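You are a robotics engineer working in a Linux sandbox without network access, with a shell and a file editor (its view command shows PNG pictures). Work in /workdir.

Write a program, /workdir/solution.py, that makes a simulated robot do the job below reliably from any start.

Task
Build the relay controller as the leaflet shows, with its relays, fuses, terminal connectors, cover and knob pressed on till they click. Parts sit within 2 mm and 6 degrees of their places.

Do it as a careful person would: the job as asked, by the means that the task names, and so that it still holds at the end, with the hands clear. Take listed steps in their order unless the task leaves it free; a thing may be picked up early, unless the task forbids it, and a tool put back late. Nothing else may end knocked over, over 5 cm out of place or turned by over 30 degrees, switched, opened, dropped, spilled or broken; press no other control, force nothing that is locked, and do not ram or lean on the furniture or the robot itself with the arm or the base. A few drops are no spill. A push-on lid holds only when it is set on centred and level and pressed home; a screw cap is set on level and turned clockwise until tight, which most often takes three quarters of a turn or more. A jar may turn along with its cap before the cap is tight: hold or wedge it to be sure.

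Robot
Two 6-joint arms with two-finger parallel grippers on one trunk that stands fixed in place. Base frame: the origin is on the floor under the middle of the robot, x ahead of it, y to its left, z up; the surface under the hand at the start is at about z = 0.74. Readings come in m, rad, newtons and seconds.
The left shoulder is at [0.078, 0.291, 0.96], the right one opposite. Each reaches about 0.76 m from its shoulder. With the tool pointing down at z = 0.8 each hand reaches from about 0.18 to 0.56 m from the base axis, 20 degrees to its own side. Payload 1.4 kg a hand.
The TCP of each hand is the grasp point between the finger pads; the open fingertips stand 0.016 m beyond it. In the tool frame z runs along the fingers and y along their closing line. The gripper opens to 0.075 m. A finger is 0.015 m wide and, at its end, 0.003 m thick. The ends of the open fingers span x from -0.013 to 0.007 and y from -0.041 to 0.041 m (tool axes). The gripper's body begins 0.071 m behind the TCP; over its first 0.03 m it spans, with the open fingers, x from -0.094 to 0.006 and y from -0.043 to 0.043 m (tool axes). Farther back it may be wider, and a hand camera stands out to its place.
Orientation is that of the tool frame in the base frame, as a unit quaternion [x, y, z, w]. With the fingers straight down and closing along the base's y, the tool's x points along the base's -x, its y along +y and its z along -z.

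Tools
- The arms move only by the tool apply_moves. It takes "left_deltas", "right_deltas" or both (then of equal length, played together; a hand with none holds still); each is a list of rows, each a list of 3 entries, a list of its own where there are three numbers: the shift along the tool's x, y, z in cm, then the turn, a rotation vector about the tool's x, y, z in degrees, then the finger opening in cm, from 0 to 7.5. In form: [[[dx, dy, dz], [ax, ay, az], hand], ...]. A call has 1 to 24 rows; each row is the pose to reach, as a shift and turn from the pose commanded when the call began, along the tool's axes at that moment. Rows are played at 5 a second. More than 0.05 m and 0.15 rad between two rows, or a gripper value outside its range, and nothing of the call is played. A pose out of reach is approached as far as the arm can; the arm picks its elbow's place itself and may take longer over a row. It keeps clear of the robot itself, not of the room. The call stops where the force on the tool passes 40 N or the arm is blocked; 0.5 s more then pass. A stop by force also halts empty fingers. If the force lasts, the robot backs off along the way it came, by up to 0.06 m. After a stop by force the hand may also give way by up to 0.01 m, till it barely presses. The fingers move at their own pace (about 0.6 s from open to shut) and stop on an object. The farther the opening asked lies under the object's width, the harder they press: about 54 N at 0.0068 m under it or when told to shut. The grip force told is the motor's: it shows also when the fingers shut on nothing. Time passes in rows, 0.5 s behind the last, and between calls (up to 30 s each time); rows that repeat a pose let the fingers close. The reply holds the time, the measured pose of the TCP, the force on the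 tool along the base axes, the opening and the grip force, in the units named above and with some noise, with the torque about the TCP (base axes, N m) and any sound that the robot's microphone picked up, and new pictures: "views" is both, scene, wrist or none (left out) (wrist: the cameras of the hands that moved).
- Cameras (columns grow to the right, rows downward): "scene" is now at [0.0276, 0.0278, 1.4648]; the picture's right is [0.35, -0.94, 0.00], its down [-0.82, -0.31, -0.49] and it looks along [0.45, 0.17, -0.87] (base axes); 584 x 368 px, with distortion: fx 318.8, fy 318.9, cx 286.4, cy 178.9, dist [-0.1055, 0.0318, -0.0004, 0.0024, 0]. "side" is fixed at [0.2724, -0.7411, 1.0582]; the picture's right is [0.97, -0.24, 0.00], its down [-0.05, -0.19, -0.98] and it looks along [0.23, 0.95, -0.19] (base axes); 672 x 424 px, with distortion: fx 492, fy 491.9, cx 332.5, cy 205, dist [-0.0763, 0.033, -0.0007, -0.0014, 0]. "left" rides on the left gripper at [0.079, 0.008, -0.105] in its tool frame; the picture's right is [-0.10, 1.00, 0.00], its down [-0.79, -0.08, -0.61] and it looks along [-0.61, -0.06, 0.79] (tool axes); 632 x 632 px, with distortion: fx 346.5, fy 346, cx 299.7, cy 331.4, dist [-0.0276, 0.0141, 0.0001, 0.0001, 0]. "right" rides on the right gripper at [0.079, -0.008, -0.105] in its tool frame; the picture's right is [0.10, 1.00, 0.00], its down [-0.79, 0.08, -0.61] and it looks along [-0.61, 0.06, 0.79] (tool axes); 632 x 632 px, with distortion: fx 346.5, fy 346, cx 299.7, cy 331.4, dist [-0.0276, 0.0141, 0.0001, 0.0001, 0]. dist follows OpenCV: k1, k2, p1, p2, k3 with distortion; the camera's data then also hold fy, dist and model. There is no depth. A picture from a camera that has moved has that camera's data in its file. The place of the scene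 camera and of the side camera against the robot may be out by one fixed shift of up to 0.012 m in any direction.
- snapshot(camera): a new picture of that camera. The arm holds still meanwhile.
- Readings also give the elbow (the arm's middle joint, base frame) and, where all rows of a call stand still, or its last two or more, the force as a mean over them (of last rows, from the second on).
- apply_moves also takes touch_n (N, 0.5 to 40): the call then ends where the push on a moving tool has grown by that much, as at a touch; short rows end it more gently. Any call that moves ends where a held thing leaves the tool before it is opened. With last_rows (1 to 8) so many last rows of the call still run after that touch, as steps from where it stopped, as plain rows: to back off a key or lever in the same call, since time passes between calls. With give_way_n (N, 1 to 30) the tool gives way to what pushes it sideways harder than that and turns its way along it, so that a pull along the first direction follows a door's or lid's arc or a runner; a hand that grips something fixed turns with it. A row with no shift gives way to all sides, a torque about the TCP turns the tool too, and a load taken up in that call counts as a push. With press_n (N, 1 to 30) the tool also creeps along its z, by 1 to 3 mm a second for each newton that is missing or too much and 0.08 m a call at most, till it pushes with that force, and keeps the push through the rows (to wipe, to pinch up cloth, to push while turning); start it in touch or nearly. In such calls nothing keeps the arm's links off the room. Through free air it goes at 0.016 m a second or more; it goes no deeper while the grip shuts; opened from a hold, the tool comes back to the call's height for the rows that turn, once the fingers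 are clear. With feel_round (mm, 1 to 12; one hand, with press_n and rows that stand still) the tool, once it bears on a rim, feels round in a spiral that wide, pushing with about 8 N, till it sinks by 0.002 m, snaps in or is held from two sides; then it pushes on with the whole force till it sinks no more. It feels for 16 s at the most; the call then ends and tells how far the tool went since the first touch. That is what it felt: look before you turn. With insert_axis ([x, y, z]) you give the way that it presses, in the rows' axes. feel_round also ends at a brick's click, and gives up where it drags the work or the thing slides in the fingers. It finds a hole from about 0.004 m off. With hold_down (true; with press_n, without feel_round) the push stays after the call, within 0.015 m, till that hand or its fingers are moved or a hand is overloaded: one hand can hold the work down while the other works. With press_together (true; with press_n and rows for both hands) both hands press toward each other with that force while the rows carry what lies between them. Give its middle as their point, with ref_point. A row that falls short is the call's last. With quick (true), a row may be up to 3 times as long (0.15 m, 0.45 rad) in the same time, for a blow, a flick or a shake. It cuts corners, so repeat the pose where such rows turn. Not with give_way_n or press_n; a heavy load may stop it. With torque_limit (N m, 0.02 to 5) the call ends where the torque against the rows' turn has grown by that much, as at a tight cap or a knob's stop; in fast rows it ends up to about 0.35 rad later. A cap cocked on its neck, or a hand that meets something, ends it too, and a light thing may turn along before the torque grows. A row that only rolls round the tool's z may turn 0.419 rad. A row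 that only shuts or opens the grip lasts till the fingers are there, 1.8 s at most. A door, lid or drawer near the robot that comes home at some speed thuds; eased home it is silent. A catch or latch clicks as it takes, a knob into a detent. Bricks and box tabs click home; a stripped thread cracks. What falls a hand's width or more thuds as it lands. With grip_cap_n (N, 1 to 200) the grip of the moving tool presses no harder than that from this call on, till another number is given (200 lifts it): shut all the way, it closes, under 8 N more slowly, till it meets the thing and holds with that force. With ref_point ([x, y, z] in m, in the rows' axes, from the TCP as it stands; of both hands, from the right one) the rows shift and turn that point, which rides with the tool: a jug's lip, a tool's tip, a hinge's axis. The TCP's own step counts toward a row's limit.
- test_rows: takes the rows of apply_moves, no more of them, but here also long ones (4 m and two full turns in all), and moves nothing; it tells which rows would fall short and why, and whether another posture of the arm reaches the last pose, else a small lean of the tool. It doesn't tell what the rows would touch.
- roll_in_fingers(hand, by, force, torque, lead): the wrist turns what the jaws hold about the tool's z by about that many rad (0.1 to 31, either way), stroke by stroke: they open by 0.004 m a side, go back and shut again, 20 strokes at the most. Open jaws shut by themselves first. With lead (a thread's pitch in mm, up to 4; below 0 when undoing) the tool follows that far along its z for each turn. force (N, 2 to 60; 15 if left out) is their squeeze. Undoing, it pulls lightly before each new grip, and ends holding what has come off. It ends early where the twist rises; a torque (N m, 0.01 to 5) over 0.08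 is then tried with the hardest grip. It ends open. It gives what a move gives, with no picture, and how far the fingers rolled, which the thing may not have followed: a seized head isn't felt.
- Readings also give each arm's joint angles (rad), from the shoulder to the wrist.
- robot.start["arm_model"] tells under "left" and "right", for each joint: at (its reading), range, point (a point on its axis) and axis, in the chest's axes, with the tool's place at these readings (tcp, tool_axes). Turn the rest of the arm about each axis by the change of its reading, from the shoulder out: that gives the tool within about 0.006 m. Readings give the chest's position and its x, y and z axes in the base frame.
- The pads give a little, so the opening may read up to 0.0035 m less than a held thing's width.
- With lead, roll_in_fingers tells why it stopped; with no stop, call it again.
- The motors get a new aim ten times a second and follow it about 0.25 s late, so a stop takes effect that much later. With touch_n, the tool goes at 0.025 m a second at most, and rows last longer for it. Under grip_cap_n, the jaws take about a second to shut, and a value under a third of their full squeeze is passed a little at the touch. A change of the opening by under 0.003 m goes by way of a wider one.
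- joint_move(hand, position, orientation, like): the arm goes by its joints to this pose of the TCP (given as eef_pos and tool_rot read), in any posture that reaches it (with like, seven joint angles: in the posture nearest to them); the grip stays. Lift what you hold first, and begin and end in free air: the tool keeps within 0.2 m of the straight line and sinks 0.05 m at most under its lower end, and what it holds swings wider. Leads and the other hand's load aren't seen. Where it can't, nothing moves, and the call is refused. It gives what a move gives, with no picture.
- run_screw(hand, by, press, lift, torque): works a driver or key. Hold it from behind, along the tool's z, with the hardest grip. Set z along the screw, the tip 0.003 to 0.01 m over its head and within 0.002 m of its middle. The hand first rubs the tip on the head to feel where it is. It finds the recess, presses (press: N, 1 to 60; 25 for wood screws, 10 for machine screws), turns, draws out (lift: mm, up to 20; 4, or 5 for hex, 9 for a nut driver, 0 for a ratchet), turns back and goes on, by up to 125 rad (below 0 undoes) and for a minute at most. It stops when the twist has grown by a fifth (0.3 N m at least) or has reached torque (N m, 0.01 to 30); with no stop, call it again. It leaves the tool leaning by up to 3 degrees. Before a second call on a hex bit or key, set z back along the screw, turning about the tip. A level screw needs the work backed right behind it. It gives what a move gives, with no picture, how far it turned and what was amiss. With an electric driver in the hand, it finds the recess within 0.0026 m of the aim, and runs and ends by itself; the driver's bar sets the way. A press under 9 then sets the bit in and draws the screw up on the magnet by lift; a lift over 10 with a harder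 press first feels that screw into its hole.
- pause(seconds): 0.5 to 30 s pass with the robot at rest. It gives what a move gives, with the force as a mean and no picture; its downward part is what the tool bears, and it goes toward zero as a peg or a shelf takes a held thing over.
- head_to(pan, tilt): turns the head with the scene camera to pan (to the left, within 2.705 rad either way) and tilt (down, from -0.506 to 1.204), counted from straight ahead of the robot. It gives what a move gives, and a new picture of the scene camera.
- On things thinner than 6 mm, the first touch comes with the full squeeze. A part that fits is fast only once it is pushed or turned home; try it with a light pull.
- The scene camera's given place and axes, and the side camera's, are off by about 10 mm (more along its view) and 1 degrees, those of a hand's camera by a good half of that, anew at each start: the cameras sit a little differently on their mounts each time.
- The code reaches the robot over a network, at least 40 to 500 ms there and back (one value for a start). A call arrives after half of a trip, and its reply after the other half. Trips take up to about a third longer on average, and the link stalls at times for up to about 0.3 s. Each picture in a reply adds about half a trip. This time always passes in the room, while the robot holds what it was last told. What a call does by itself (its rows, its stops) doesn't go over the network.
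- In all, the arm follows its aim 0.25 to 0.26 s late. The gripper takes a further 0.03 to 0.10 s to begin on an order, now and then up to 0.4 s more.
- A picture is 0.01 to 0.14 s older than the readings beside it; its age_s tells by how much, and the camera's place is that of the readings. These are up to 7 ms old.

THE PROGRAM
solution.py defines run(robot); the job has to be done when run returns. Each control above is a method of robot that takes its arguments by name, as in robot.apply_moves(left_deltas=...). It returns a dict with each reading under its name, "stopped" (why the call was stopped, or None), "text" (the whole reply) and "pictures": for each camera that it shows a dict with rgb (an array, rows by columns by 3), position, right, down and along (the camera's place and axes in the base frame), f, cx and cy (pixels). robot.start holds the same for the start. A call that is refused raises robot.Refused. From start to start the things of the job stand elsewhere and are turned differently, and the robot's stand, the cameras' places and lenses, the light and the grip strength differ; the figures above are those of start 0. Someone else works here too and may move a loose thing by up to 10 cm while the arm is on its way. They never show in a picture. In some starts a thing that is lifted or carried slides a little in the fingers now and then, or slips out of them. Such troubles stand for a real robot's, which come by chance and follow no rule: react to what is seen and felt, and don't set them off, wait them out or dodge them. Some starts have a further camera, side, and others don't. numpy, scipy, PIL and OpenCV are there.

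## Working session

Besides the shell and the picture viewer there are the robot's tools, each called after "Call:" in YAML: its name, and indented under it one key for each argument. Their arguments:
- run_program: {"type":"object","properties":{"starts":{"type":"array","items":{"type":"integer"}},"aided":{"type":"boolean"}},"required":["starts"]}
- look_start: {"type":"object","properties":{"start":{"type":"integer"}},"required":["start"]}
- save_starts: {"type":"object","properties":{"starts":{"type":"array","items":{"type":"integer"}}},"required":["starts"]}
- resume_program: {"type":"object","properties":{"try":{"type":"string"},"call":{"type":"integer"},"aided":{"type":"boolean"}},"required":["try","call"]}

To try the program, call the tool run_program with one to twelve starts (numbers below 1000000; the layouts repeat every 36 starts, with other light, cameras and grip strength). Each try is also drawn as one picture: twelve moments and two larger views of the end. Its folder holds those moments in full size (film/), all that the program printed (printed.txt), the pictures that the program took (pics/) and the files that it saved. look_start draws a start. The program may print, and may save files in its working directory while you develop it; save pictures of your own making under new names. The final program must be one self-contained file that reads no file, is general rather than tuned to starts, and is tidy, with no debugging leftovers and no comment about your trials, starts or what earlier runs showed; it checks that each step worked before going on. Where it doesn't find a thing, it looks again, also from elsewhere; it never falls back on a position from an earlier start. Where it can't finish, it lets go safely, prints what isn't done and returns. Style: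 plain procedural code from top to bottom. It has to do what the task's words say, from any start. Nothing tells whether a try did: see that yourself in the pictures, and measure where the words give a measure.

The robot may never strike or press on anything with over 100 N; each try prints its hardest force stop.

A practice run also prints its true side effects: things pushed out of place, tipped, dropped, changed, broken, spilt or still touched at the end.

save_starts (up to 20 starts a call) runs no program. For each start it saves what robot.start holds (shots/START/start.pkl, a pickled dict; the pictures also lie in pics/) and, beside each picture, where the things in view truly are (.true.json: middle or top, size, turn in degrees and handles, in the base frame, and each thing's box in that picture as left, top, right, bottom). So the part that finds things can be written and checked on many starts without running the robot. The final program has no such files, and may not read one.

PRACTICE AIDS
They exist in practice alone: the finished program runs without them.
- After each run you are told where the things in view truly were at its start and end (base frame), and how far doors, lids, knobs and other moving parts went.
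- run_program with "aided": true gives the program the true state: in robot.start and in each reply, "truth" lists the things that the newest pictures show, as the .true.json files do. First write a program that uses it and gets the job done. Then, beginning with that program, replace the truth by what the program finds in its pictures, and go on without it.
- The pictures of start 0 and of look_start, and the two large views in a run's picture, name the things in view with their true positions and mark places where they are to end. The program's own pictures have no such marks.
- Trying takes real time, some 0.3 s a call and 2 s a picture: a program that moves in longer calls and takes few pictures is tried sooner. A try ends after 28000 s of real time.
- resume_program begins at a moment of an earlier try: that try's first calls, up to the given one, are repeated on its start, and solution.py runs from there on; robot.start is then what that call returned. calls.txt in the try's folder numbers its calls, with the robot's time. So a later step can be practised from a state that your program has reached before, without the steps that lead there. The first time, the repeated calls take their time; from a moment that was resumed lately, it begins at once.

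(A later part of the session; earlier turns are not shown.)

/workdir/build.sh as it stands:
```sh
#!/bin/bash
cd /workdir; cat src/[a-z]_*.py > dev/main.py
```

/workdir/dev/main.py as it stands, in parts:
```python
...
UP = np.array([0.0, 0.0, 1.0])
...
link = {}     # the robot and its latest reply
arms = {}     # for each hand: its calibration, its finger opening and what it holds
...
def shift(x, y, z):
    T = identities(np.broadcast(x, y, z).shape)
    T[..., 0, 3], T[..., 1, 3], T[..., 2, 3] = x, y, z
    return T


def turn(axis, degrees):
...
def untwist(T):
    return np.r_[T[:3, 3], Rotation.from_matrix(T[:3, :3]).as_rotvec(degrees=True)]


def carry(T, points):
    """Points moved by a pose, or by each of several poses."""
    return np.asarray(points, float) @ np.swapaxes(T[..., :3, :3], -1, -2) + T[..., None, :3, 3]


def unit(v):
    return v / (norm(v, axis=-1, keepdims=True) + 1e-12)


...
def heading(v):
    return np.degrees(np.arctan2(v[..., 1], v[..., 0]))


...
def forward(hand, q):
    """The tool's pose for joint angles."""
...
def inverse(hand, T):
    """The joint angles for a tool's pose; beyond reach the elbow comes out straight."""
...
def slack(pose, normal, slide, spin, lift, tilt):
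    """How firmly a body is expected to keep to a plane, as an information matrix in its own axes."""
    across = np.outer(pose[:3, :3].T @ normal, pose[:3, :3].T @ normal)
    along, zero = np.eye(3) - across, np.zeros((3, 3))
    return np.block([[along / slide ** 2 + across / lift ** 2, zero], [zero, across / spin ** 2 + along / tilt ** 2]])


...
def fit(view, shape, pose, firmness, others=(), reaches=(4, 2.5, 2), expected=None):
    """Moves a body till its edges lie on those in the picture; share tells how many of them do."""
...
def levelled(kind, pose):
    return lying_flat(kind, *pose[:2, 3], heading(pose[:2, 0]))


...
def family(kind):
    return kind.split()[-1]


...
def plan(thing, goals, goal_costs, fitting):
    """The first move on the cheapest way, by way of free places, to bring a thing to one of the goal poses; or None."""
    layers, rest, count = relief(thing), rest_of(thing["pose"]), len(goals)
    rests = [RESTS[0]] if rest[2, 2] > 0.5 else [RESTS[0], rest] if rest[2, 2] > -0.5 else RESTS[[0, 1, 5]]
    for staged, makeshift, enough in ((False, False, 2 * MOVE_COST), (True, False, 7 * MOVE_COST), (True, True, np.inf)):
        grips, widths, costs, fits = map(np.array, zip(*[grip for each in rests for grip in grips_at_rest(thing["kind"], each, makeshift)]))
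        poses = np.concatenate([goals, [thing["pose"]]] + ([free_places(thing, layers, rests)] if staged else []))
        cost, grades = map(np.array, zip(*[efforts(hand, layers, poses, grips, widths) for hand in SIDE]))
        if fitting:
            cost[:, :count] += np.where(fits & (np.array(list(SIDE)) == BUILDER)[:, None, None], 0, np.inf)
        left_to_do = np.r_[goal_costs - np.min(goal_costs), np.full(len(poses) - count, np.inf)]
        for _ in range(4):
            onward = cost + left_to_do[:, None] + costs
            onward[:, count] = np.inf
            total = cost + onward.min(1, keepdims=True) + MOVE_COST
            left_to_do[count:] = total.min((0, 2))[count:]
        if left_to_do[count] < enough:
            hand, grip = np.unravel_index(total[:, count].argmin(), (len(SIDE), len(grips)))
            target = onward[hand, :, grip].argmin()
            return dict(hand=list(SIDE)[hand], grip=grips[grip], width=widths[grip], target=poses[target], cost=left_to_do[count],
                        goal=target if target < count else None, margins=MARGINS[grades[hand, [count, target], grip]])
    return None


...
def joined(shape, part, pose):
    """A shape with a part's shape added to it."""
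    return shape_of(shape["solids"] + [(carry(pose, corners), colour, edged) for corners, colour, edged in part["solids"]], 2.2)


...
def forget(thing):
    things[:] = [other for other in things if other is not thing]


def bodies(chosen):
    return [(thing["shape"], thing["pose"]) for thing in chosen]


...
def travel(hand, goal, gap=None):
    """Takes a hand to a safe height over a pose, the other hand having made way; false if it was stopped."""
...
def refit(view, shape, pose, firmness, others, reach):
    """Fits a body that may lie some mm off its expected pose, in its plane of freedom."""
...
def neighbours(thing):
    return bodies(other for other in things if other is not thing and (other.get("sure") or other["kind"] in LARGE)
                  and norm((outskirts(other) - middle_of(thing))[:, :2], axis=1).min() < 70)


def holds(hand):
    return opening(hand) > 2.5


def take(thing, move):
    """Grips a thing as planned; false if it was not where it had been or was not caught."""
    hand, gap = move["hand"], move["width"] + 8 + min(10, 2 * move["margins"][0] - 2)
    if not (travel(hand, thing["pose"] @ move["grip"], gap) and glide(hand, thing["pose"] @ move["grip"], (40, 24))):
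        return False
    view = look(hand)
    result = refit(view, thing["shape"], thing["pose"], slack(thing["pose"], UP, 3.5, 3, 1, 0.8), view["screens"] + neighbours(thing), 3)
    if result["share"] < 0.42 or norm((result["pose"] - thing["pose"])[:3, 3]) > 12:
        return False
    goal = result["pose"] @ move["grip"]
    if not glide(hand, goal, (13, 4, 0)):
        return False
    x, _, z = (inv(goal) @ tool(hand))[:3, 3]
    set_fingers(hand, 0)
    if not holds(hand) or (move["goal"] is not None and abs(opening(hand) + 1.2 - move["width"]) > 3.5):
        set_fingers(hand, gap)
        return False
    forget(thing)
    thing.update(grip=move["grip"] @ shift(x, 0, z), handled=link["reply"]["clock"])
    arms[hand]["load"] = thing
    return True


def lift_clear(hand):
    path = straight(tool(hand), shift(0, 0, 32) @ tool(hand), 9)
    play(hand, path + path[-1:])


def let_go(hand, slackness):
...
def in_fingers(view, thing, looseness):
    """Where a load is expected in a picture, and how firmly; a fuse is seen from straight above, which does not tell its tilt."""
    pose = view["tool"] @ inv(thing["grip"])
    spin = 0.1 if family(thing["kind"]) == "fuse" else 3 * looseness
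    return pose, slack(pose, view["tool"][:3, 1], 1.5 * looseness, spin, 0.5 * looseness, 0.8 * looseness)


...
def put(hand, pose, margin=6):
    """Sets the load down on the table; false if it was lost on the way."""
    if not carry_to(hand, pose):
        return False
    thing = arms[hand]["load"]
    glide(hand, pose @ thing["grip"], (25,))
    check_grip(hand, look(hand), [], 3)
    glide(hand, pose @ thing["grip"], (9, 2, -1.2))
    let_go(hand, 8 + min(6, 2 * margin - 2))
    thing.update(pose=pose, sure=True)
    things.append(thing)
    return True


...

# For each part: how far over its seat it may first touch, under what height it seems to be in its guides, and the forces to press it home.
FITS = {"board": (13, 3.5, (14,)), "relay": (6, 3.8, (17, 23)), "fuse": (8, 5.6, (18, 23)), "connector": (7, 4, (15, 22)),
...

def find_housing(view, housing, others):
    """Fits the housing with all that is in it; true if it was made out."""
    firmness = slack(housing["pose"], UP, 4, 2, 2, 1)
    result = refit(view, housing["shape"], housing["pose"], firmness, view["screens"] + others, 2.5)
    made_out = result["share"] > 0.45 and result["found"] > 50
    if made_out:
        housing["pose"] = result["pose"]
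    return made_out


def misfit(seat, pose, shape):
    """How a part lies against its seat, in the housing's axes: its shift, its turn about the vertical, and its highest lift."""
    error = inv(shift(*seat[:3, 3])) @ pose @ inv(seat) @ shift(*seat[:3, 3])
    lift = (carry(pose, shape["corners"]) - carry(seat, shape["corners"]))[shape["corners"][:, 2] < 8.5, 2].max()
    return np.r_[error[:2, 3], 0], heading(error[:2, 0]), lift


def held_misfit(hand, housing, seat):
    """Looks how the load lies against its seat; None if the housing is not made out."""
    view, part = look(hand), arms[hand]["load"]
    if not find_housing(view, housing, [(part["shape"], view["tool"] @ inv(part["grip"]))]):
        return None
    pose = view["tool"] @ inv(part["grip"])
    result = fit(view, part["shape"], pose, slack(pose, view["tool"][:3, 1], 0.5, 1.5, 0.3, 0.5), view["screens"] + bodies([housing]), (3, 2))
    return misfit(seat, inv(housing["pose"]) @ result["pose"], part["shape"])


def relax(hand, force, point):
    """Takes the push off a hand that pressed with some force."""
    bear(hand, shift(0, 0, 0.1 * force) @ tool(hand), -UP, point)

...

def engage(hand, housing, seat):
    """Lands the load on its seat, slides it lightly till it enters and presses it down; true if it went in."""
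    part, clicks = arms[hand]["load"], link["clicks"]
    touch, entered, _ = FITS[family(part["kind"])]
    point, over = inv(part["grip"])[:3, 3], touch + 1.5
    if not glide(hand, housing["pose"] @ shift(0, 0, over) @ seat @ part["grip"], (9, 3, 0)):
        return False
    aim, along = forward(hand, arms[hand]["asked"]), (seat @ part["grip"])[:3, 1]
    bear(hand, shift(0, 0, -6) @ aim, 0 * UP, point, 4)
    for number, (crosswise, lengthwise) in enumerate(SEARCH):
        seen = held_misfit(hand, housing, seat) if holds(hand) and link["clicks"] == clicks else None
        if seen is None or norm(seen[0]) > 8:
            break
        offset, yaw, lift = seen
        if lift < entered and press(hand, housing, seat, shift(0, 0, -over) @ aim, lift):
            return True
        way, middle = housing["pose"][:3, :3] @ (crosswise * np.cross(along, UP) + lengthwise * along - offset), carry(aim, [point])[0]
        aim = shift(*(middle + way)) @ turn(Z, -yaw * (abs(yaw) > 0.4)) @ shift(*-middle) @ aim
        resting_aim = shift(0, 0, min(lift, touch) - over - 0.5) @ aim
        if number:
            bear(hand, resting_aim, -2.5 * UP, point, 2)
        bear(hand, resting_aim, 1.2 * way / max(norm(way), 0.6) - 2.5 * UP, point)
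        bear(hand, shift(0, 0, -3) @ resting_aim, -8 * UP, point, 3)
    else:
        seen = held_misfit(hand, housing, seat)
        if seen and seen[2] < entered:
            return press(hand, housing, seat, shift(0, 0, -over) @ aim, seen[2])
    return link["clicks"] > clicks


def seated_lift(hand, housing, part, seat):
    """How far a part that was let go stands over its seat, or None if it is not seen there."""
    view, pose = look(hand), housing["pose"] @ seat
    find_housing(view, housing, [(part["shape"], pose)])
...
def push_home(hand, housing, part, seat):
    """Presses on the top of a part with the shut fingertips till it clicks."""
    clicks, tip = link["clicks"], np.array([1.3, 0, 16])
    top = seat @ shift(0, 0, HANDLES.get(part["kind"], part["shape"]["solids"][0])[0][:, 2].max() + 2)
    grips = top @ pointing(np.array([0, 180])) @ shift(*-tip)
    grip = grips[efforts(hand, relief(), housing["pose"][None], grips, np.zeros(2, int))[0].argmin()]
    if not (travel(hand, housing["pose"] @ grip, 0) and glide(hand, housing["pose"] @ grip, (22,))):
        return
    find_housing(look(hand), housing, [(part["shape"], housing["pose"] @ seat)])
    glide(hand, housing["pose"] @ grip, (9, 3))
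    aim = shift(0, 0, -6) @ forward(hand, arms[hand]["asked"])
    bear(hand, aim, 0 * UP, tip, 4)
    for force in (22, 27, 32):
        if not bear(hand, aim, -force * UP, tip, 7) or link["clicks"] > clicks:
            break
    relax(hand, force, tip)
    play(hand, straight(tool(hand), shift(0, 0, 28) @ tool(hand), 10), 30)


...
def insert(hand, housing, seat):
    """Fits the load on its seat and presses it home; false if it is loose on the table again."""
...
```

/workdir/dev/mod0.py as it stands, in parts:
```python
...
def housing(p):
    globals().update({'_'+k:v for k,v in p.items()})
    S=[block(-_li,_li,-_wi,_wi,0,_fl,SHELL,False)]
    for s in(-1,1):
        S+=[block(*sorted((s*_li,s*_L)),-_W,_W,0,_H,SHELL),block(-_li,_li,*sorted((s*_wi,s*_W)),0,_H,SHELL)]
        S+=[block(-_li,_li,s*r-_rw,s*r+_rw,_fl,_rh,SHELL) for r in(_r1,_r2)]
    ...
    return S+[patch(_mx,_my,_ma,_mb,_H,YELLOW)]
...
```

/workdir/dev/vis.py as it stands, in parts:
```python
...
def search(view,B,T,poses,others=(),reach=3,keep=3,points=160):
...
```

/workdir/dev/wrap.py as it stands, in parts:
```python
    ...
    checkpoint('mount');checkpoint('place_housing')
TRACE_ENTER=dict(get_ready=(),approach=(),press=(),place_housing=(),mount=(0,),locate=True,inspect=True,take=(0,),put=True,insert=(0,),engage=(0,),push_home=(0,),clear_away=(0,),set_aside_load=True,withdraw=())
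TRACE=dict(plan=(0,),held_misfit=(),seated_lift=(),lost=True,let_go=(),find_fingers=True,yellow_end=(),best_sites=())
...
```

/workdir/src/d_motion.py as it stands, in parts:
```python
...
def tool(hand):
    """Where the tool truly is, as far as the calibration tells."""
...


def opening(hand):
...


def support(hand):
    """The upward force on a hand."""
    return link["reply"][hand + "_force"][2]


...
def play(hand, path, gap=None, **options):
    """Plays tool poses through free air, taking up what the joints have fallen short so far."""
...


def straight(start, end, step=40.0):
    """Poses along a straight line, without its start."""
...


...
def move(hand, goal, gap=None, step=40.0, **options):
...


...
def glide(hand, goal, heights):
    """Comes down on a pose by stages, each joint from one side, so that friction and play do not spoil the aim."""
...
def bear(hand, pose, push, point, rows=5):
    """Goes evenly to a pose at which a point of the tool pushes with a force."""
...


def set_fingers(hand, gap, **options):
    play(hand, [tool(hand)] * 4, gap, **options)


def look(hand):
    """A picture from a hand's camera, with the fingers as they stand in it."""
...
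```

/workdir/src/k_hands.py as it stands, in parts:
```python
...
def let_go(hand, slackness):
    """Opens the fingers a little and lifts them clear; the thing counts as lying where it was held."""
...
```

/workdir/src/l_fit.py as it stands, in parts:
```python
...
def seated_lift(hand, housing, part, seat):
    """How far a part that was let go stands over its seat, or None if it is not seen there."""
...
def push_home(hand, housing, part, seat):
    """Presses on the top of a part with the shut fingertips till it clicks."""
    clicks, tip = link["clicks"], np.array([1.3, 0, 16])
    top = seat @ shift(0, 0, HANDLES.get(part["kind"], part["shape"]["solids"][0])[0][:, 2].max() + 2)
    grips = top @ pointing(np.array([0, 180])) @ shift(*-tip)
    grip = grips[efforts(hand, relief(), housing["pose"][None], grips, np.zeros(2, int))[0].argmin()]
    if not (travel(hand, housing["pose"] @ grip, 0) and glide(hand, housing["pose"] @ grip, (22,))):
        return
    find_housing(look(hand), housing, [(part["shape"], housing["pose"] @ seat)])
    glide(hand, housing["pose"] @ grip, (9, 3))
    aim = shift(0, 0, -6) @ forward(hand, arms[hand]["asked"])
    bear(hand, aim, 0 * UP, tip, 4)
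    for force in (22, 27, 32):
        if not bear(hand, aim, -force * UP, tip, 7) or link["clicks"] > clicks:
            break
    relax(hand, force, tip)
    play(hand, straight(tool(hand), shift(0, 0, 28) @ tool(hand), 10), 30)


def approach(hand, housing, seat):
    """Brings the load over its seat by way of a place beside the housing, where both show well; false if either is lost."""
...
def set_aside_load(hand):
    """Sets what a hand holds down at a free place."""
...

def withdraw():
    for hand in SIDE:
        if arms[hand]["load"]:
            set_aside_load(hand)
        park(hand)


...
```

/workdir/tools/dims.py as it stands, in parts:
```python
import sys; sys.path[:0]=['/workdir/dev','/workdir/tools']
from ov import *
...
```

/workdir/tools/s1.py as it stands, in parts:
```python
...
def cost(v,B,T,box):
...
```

View /workdir/v.png

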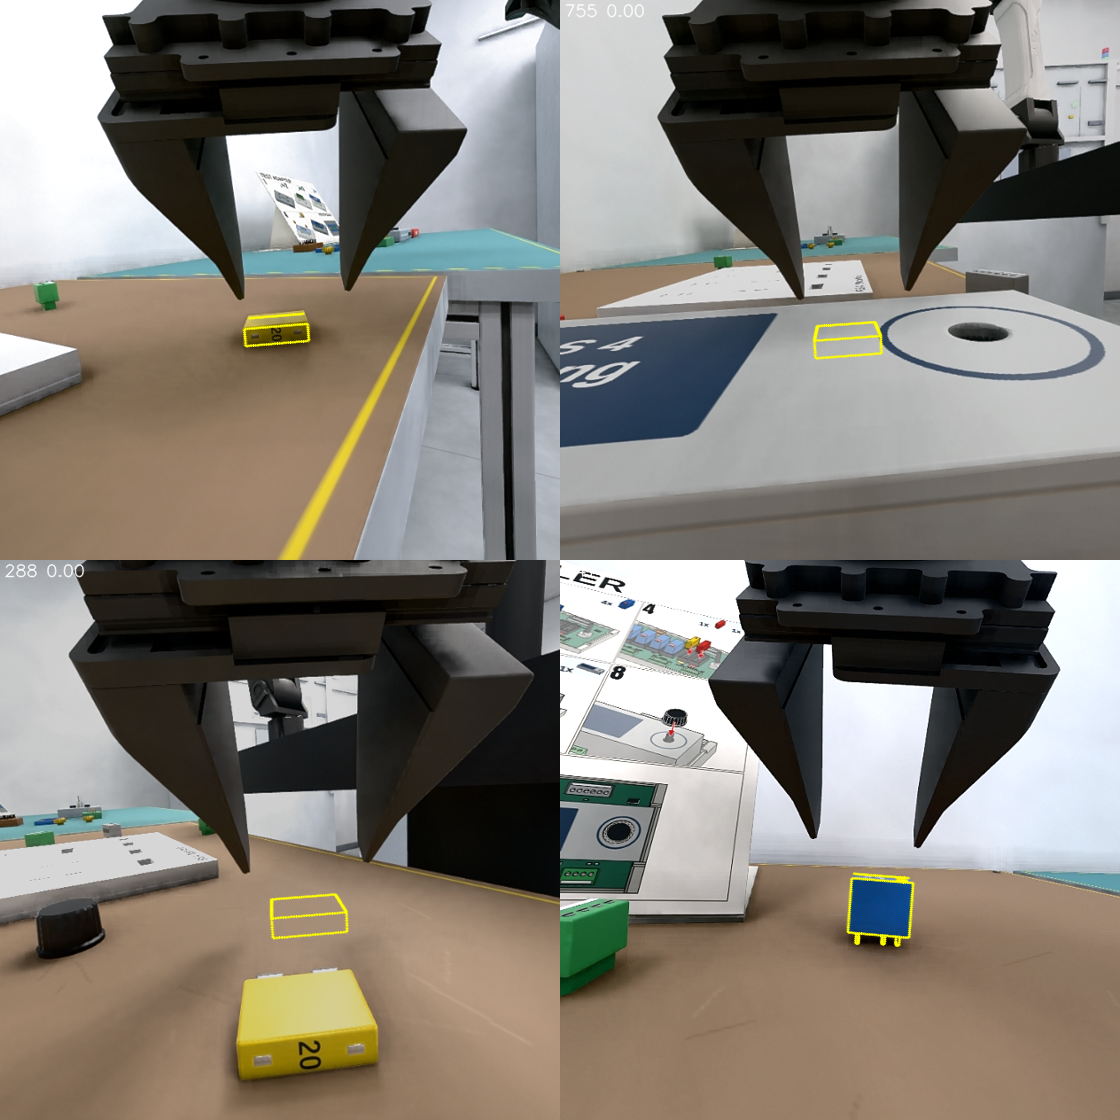

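```bash
cd /workdir && cat > /tmp/sub.py <<'E'
def sub(f,a,b,n=1):
    f='/workdir/src/'+f; s=open(f).read(); assert s.count(a)>=1,(f,a); assert n!=1 or s.count(a)==1,(f,a,s.count(a)); open(f,'w').write(s.replace(a,b))
def redo(f,name,text):
    "replace a whole top-level function"
    import re
    f='/workdir/src/'+f; s=open(f).read(); m=re.search(r'^def '+name+r'\(.*?(?=^\S|\Z)',s,re.S|re.M)
    m=re.compile(r'^def '+name+r'\(.*?\n(?=\n\n|\Z)',re.S|re.M).search(s); assert m,name
    open(f,'w').write(s[:m.start()]+text.strip('\n')+'\n'+s[m.end():] if text.strip() else s[:m.start()]+s[m.end()+2:])
E
cp /tmp/sub.py tools/sub.py; python - <<'E'
import sys; sys.path.insert(0,'/workdir/tools')
from sub import *
sub('d_motion.py','''def set_fingers(''','''def land(hand, pose, step):
    """Lowers the tool, asked to be at a pose in free air, till it bears on something."""
    free = support(hand)
    for depth in step * np.arange(1, 6):
        if not bear(hand, shift(0, 0, -depth) @ pose, 0 * UP, 0 * UP, 2) or support(hand) > free + 1.6:
            break


def set_fingers(''')
sub('d_motion.py','''def support(hand)''','''def asked(hand):
    return forward(hand, arms[hand]["asked"])


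def support(hand)''')
redo('k_hands.py','take','''
def take(thing, move):
    """Grips a thing as planned; false if it was not where it had been or was not caught."""
    hand, gap = move["hand"], move["width"] + 8 + min(10, 2 * move["margins"][0] - 2)
    thing["tried"] = thing.get("tried", []) + [move["grip"]]
    if not travel(hand, thing["pose"] @ move["grip"], gap):
        return False
    for heights in ((40, 24), (60,)):
        glide(hand, thing["pose"] @ move["grip"], heights)
        view = look(hand)
        result = refit(view, thing["shape"], thing["pose"], slack(thing["pose"], UP, 3.5, 3, 3, 0.25), view["screens"] + neighbours(thing), 3)
        if result["share"] > 0.42 and norm((result["pose"] - thing["pose"])[:3, 3]) < 13:
            break
    else:
        return False
    goal = result["pose"] @ move["grip"]
    if not glide(hand, goal, (30,) * (heights[-1] > 30) + (13, 4, 0)):
        return False
    x, _, z, _, pitch, _ = untwist(inv(goal) @ tool(hand))
    set_fingers(hand, 0)
    if not holds(hand) or (move["goal"] is not None and abs(opening(hand) + 1.2 - move["width"]) > 3.5):
        set_fingers(hand, gap)
        return False
    forget(thing)
    thing.update(grip=move["grip"] @ shift(x, 0, z) @ turn(Y, pitch), handled=link["reply"]["clock"], tried=[])
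    arms[hand]["load"] = thing
    return True
''')
sub('k_hands.py','''    glide(hand, pose @ thing["grip"], (9, 2, -1.2))
''','''    glide(hand, pose @ thing["grip"], (10, 3))
    land(hand, asked(hand), 2.5)
''')
sub('h_plan.py','''        if fitting:
''','''        for tried in thing.get("tried", []):
            cost[:, count] += 15 * (np.abs(grips - tried).max((1, 2)) < 0.01)
        if fitting:
''')
f='l_fit.py'
s=open('/workdir/src/l_fit.py').read();a=s.index('# For each part: how far');b=s.index('\n\ndef find_housing')
open('/workdir/src/l_fit.py','w').write(s[:a]+'''# For each part: how far over its seat it may first touch, under what height it is pressed, under what height
# it stands safely in its guides, and the forces with which it is pressed.
FITS = {"board": (13, 3.5, 3.5, (14,)), "relay": (6, 5.25, 3, (17, 23, 28)), "fuse": (8, 7.1, 5, (18, 23, 28)),
        "connector": (7, 4, 4, (15, 22)), "cover": (13, 4, 4, (18, 26)), "knob": (10.5, 7, 7, (15, 24))}
PINNED = ("relay", "fuse")   # these land with their pins on a level floor
# Where a part is slid to find its seat: mm across the line between the fingers, and along it.
SEARCH = [(0, 0), (0, 0), (0.8, 0.1), (-0.8, -0.1), (0.3, 0.6), (-0.3, -0.6), (2, 0), (-2, 0.2), (3, -0.2), (-3, 0)]
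'''+s[b:])
redo(f,'held_misfit','''
def held_misfit(hand, housing, seat):
    """Looks how the load lies against its seat; None if the housing is not made out."""
    view, part = look(hand), arms[hand]["load"]
    if not find_housing(view, housing, [(part["shape"], view["tool"] @ inv(part["grip"]))]):
        return None
    result = fit(view, part["shape"], *in_fingers(view, part, 0.5), view["screens"] + bodies([housing]), (3, 2))
    pose = inv(housing["pose"]) @ result["pose"]
    lift, ray = misfit(seat, pose, part["shape"])[2], (inv(housing["pose"]) @ view["pose"])[:3, 3] - carry(pose, [(0, 0, 28)])[0]
    if family(part["kind"]) in PINNED and part.get("misjudged") is None and lift < FITS[family(part["kind"])][0] + 2.5:
        part["misjudged"] = FITS[family(part["kind"])][0] - lift   # distance is told less surely than direction
    return misfit(seat, shift(*ray / ray[2] * (part.get("misjudged") or 0)) @ pose, part["shape"])
''')
redo(f,'press','''
def press(hand, housing, seat, aim):
    """Presses the load down; true if it clicks or sinks into its guides."""
    part, clicks = arms[hand]["load"], link["clicks"]
    point, (_, _, safe, forces) = inv(part["grip"])[:3, 3], FITS[family(part["kind"])]
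    for force in forces:
        if not bear(hand, aim, -force * UP, point, 6) or link["clicks"] > clicks:
            break
    bear(hand, aim, -8 * UP, point, 3)
    seen = None if link["clicks"] > clicks else held_misfit(hand, housing, seat)
    return link["clicks"] > clicks or (seen is not None and seen[2] < safe)
''')
redo(f,'engage','''
def engage(hand, housing, seat):
    """Lands the load on its seat, slides it lightly till it enters and presses it down; true if it went in."""
    part, clicks = arms[hand]["load"], link["clicks"]
    touch, ready, _, _ = FITS[family(part["kind"])]
    point, over, along = inv(part["grip"])[:3, 3], touch + 2, (seat @ part["grip"])[:3, 1]
    if not glide(hand, housing["pose"] @ shift(0, 0, over) @ seat @ part["grip"], (19, 9, 3, 0)):
        return False
    aim, push, wanted, part["misjudged"] = asked(hand), 1.4, None, None
    land(hand, aim, 3)
    for step in SEARCH + [None]:
        seen = held_misfit(hand, housing, seat) if holds(hand) and link["clicks"] == clicks else None
        if seen is None or norm(seen[0]) > 8 or seen[2] > touch + 8:
            break
        offset, yaw, lift = seen
        if lift < ready and norm(offset) < 3.5:
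            if press(hand, housing, seat, shift(0, 0, -over) @ aim):
                return True
            part["misjudged"] = None
        elif wanted is not None:
            push = np.clip(push + np.clip((1 + (wanted - offset) @ unit(way)) / 6, -0.35, 0.3), 0.6, 2.4)
        if step is None:
            break
        wanted = step[0] * np.cross(along, UP) + step[1] * along
        way, middle = wanted - offset, carry(aim, [point])[0]
        slide = housing["pose"][:3, :3] @ way
        aim = shift(*(middle + slide)) @ turn(Z, -yaw * (abs(yaw) > 0.4)) @ shift(*-middle) @ aim
        resting_aim = shift(0, 0, min(lift, touch) - over - 0.5) @ aim
        bear(hand, shift(*-slide) @ resting_aim, -0.8 * UP, point, 2)
        bear(hand, resting_aim, push * unit(slide) - UP, point, 6)
        bear(hand, shift(0, 0, -3) @ resting_aim, -8 * UP, point, 3)
    return link["clicks"] > clicks
''')
sub(f,'''    aim = shift(0, 0, -6) @ forward(hand, arms[hand]["asked"])
''','''    aim = shift(0, 0, -6) @ asked(hand)
''')
sub(f,'''    play(hand, straight(tool(hand), shift(0, 0, 28) @ tool(hand), 10), 30)
''','''    lift_clear(hand)
''')
E
./build.sh; sed -n '/^def engage/,/^def seated/p' dev/main.py | head -5; python -c "
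import sys; sys.path.insert(0,'dev'); import main"
```

```text
def engage(hand, housing, seat):
    """Lands the load on its seat, slides it lightly till it enters and presses it down; true if it went in."""
    part, clicks = arms[hand]["load"], link["clicks"]
    touch, ready, _, _ = FITS[family(part["kind"])]
    point, over, along = inv(part["grip"])[:3, 3], touch + 2, (seat @ part["grip"])[:3, 1]
```

```bash
cd /workdir && python - <<'E'
import sys; sys.path.insert(0,'/workdir/tools')
from sub import *
f='l_fit.py'
redo('d_motion.py','land','''
def land(hand, step):
    """Lowers the tool from free air till it bears on something."""
    start, free = tool(hand), support(hand)
    arms[hand]["asked"] = inverse(hand, start)
    for depth in step * np.arange(1, 7):
        if not bear(hand, shift(0, 0, -depth) @ start, 0 * UP, 0 * UP, 2) or support(hand) > free + 1.6:
            break


def unloaded(hand, attitude, point):
    """The pose, turned like another, at which a point of the tool stays where it is but does not push."""
    here = carry(tool(hand), [point])[0] + 0.1 * support(hand) * UP
    return shift(*(here - carry(attitude, [point])[0])) @ attitude
''')
redo('d_motion.py','asked','')
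sub('k_hands.py','''    land(hand, asked(hand), 2.5)
''','''    land(hand, 2.5)
''')
redo(f,'engage','''
def engage(hand, housing, seat):
    """Lands the load on its seat, slides it lightly till it enters and presses it down; true if it went in."""
    part, clicks = arms[hand]["load"], link["clicks"]
    touch, ready, _, _ = FITS[family(part["kind"])]
    point, along = inv(part["grip"])[:3, 3], (seat @ part["grip"])[:3, 1]
    attitude, push, slid, part["misjudged"] = housing["pose"] @ shift(0, 0, touch + 2) @ seat @ part["grip"], 1.4, None, None
    if not glide(hand, attitude, (19, 9, 3, 0)):
        return False
    land(hand, 3)
    for step in SEARCH + [None]:
        seen = held_misfit(hand, housing, seat) if holds(hand) and link["clicks"] == clicks else None
        if seen is None or norm(seen[0]) > 8 or seen[2] > touch + 8:
            break
        offset, yaw, lift = seen
        attitude = turn(Z, heading((tool(hand) @ inv(attitude))[:2, 0]) - yaw) @ attitude
        rest = unloaded(hand, attitude, point)
        if lift < ready and norm(offset) < 3.5:
            if press(hand, housing, seat, shift(0, 0, -lift) @ rest):
                return True
            slid = part["misjudged"] = None
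        elif step is not None:
            if slid:
                push = np.clip(push + np.clip((1 + (slid[0] - offset) @ slid[1]) / 6, -0.35, 0.3), 0.6, 2.4)
            wanted = step[0] * np.cross(along, UP) + step[1] * along
            slid, way = (wanted, unit(wanted - offset)), housing["pose"][:3, :3] @ (wanted - offset)
            bear(hand, rest, -UP, point, 2)
            bear(hand, shift(*way) @ rest, push * unit(way) - UP, point, 6)
            bear(hand, shift(*(way - 3 * UP)) @ rest, -7 * UP, point, 3)
    return link["clicks"] > clicks
''')
sub(f,'''    aim = shift(0, 0, -6) @ asked(hand)
    bear(hand, aim, 0 * UP, tip, 4)
''','''    land(hand, 3)
    aim = shift(0, 0, -1) @ unloaded(hand, housing["pose"] @ grip, tip)
''')
redo(f,'relax','''
def relax(hand, point):
    """Takes the push off a hand that has pressed."""
    bear(hand, unloaded(hand, tool(hand), point), -0.5 * UP, point)
''')
sub(f,"relax(hand, force, tip)","relax(hand, tip)")
redo(f,'insert','''
def make_sure(hand, housing, part, seat, clicks):
    """Lets a part go in its seat and, if it has not clicked, pushes it home; the board does not click."""
    let_go(hand, 10)
    for attempt in range(3):
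        lift = seated_lift(hand, housing, part, seat)
        if link["clicks"] > clicks or (lift is not None and lift < 1.3 and (part["kind"] == "board" or attempt == 2)):
            housing["shape"] = joined(housing["shape"], part["shape"], seat)
            return
        if attempt < 2:
            push_home(hand, housing, part, seat)
    raise RuntimeError(f"the {part['kind']} does not go home")


def insert(hand, housing, seat):
    """Fits the load on its seat and presses it home; false if it is loose on the table again."""
    part, clicks, went_in = arms[hand]["load"], link["clicks"], False
    for _ in range(2):
        if went_in or not approach(hand, housing, seat):
            break
        went_in = engage(hand, housing, seat)
        relax(hand, inv(part["grip"])[:3, 3])
    if went_in:
        make_sure(hand, housing, part, seat, clicks)
    housing["pose"] = levelled("housing", housing["pose"])
    if arms[hand]["load"]:
        set_aside_load(hand)
    return went_in
''')
sub(f,'''    withdraw()
''','''    try:
        withdraw()
    except robot.Refused as trouble:
        print("could not withdraw the hands:", trouble)
''')
E
./build.sh; python -c "
import sys; sys.path.insert(0,'dev'); import main"; sed -i "s/TRACE_ENTER=dict(get_ready=(),/TRACE_ENTER=dict(make_sure=(),get_ready=(),/" dev/wrap.py
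```

```text
(no output)
```

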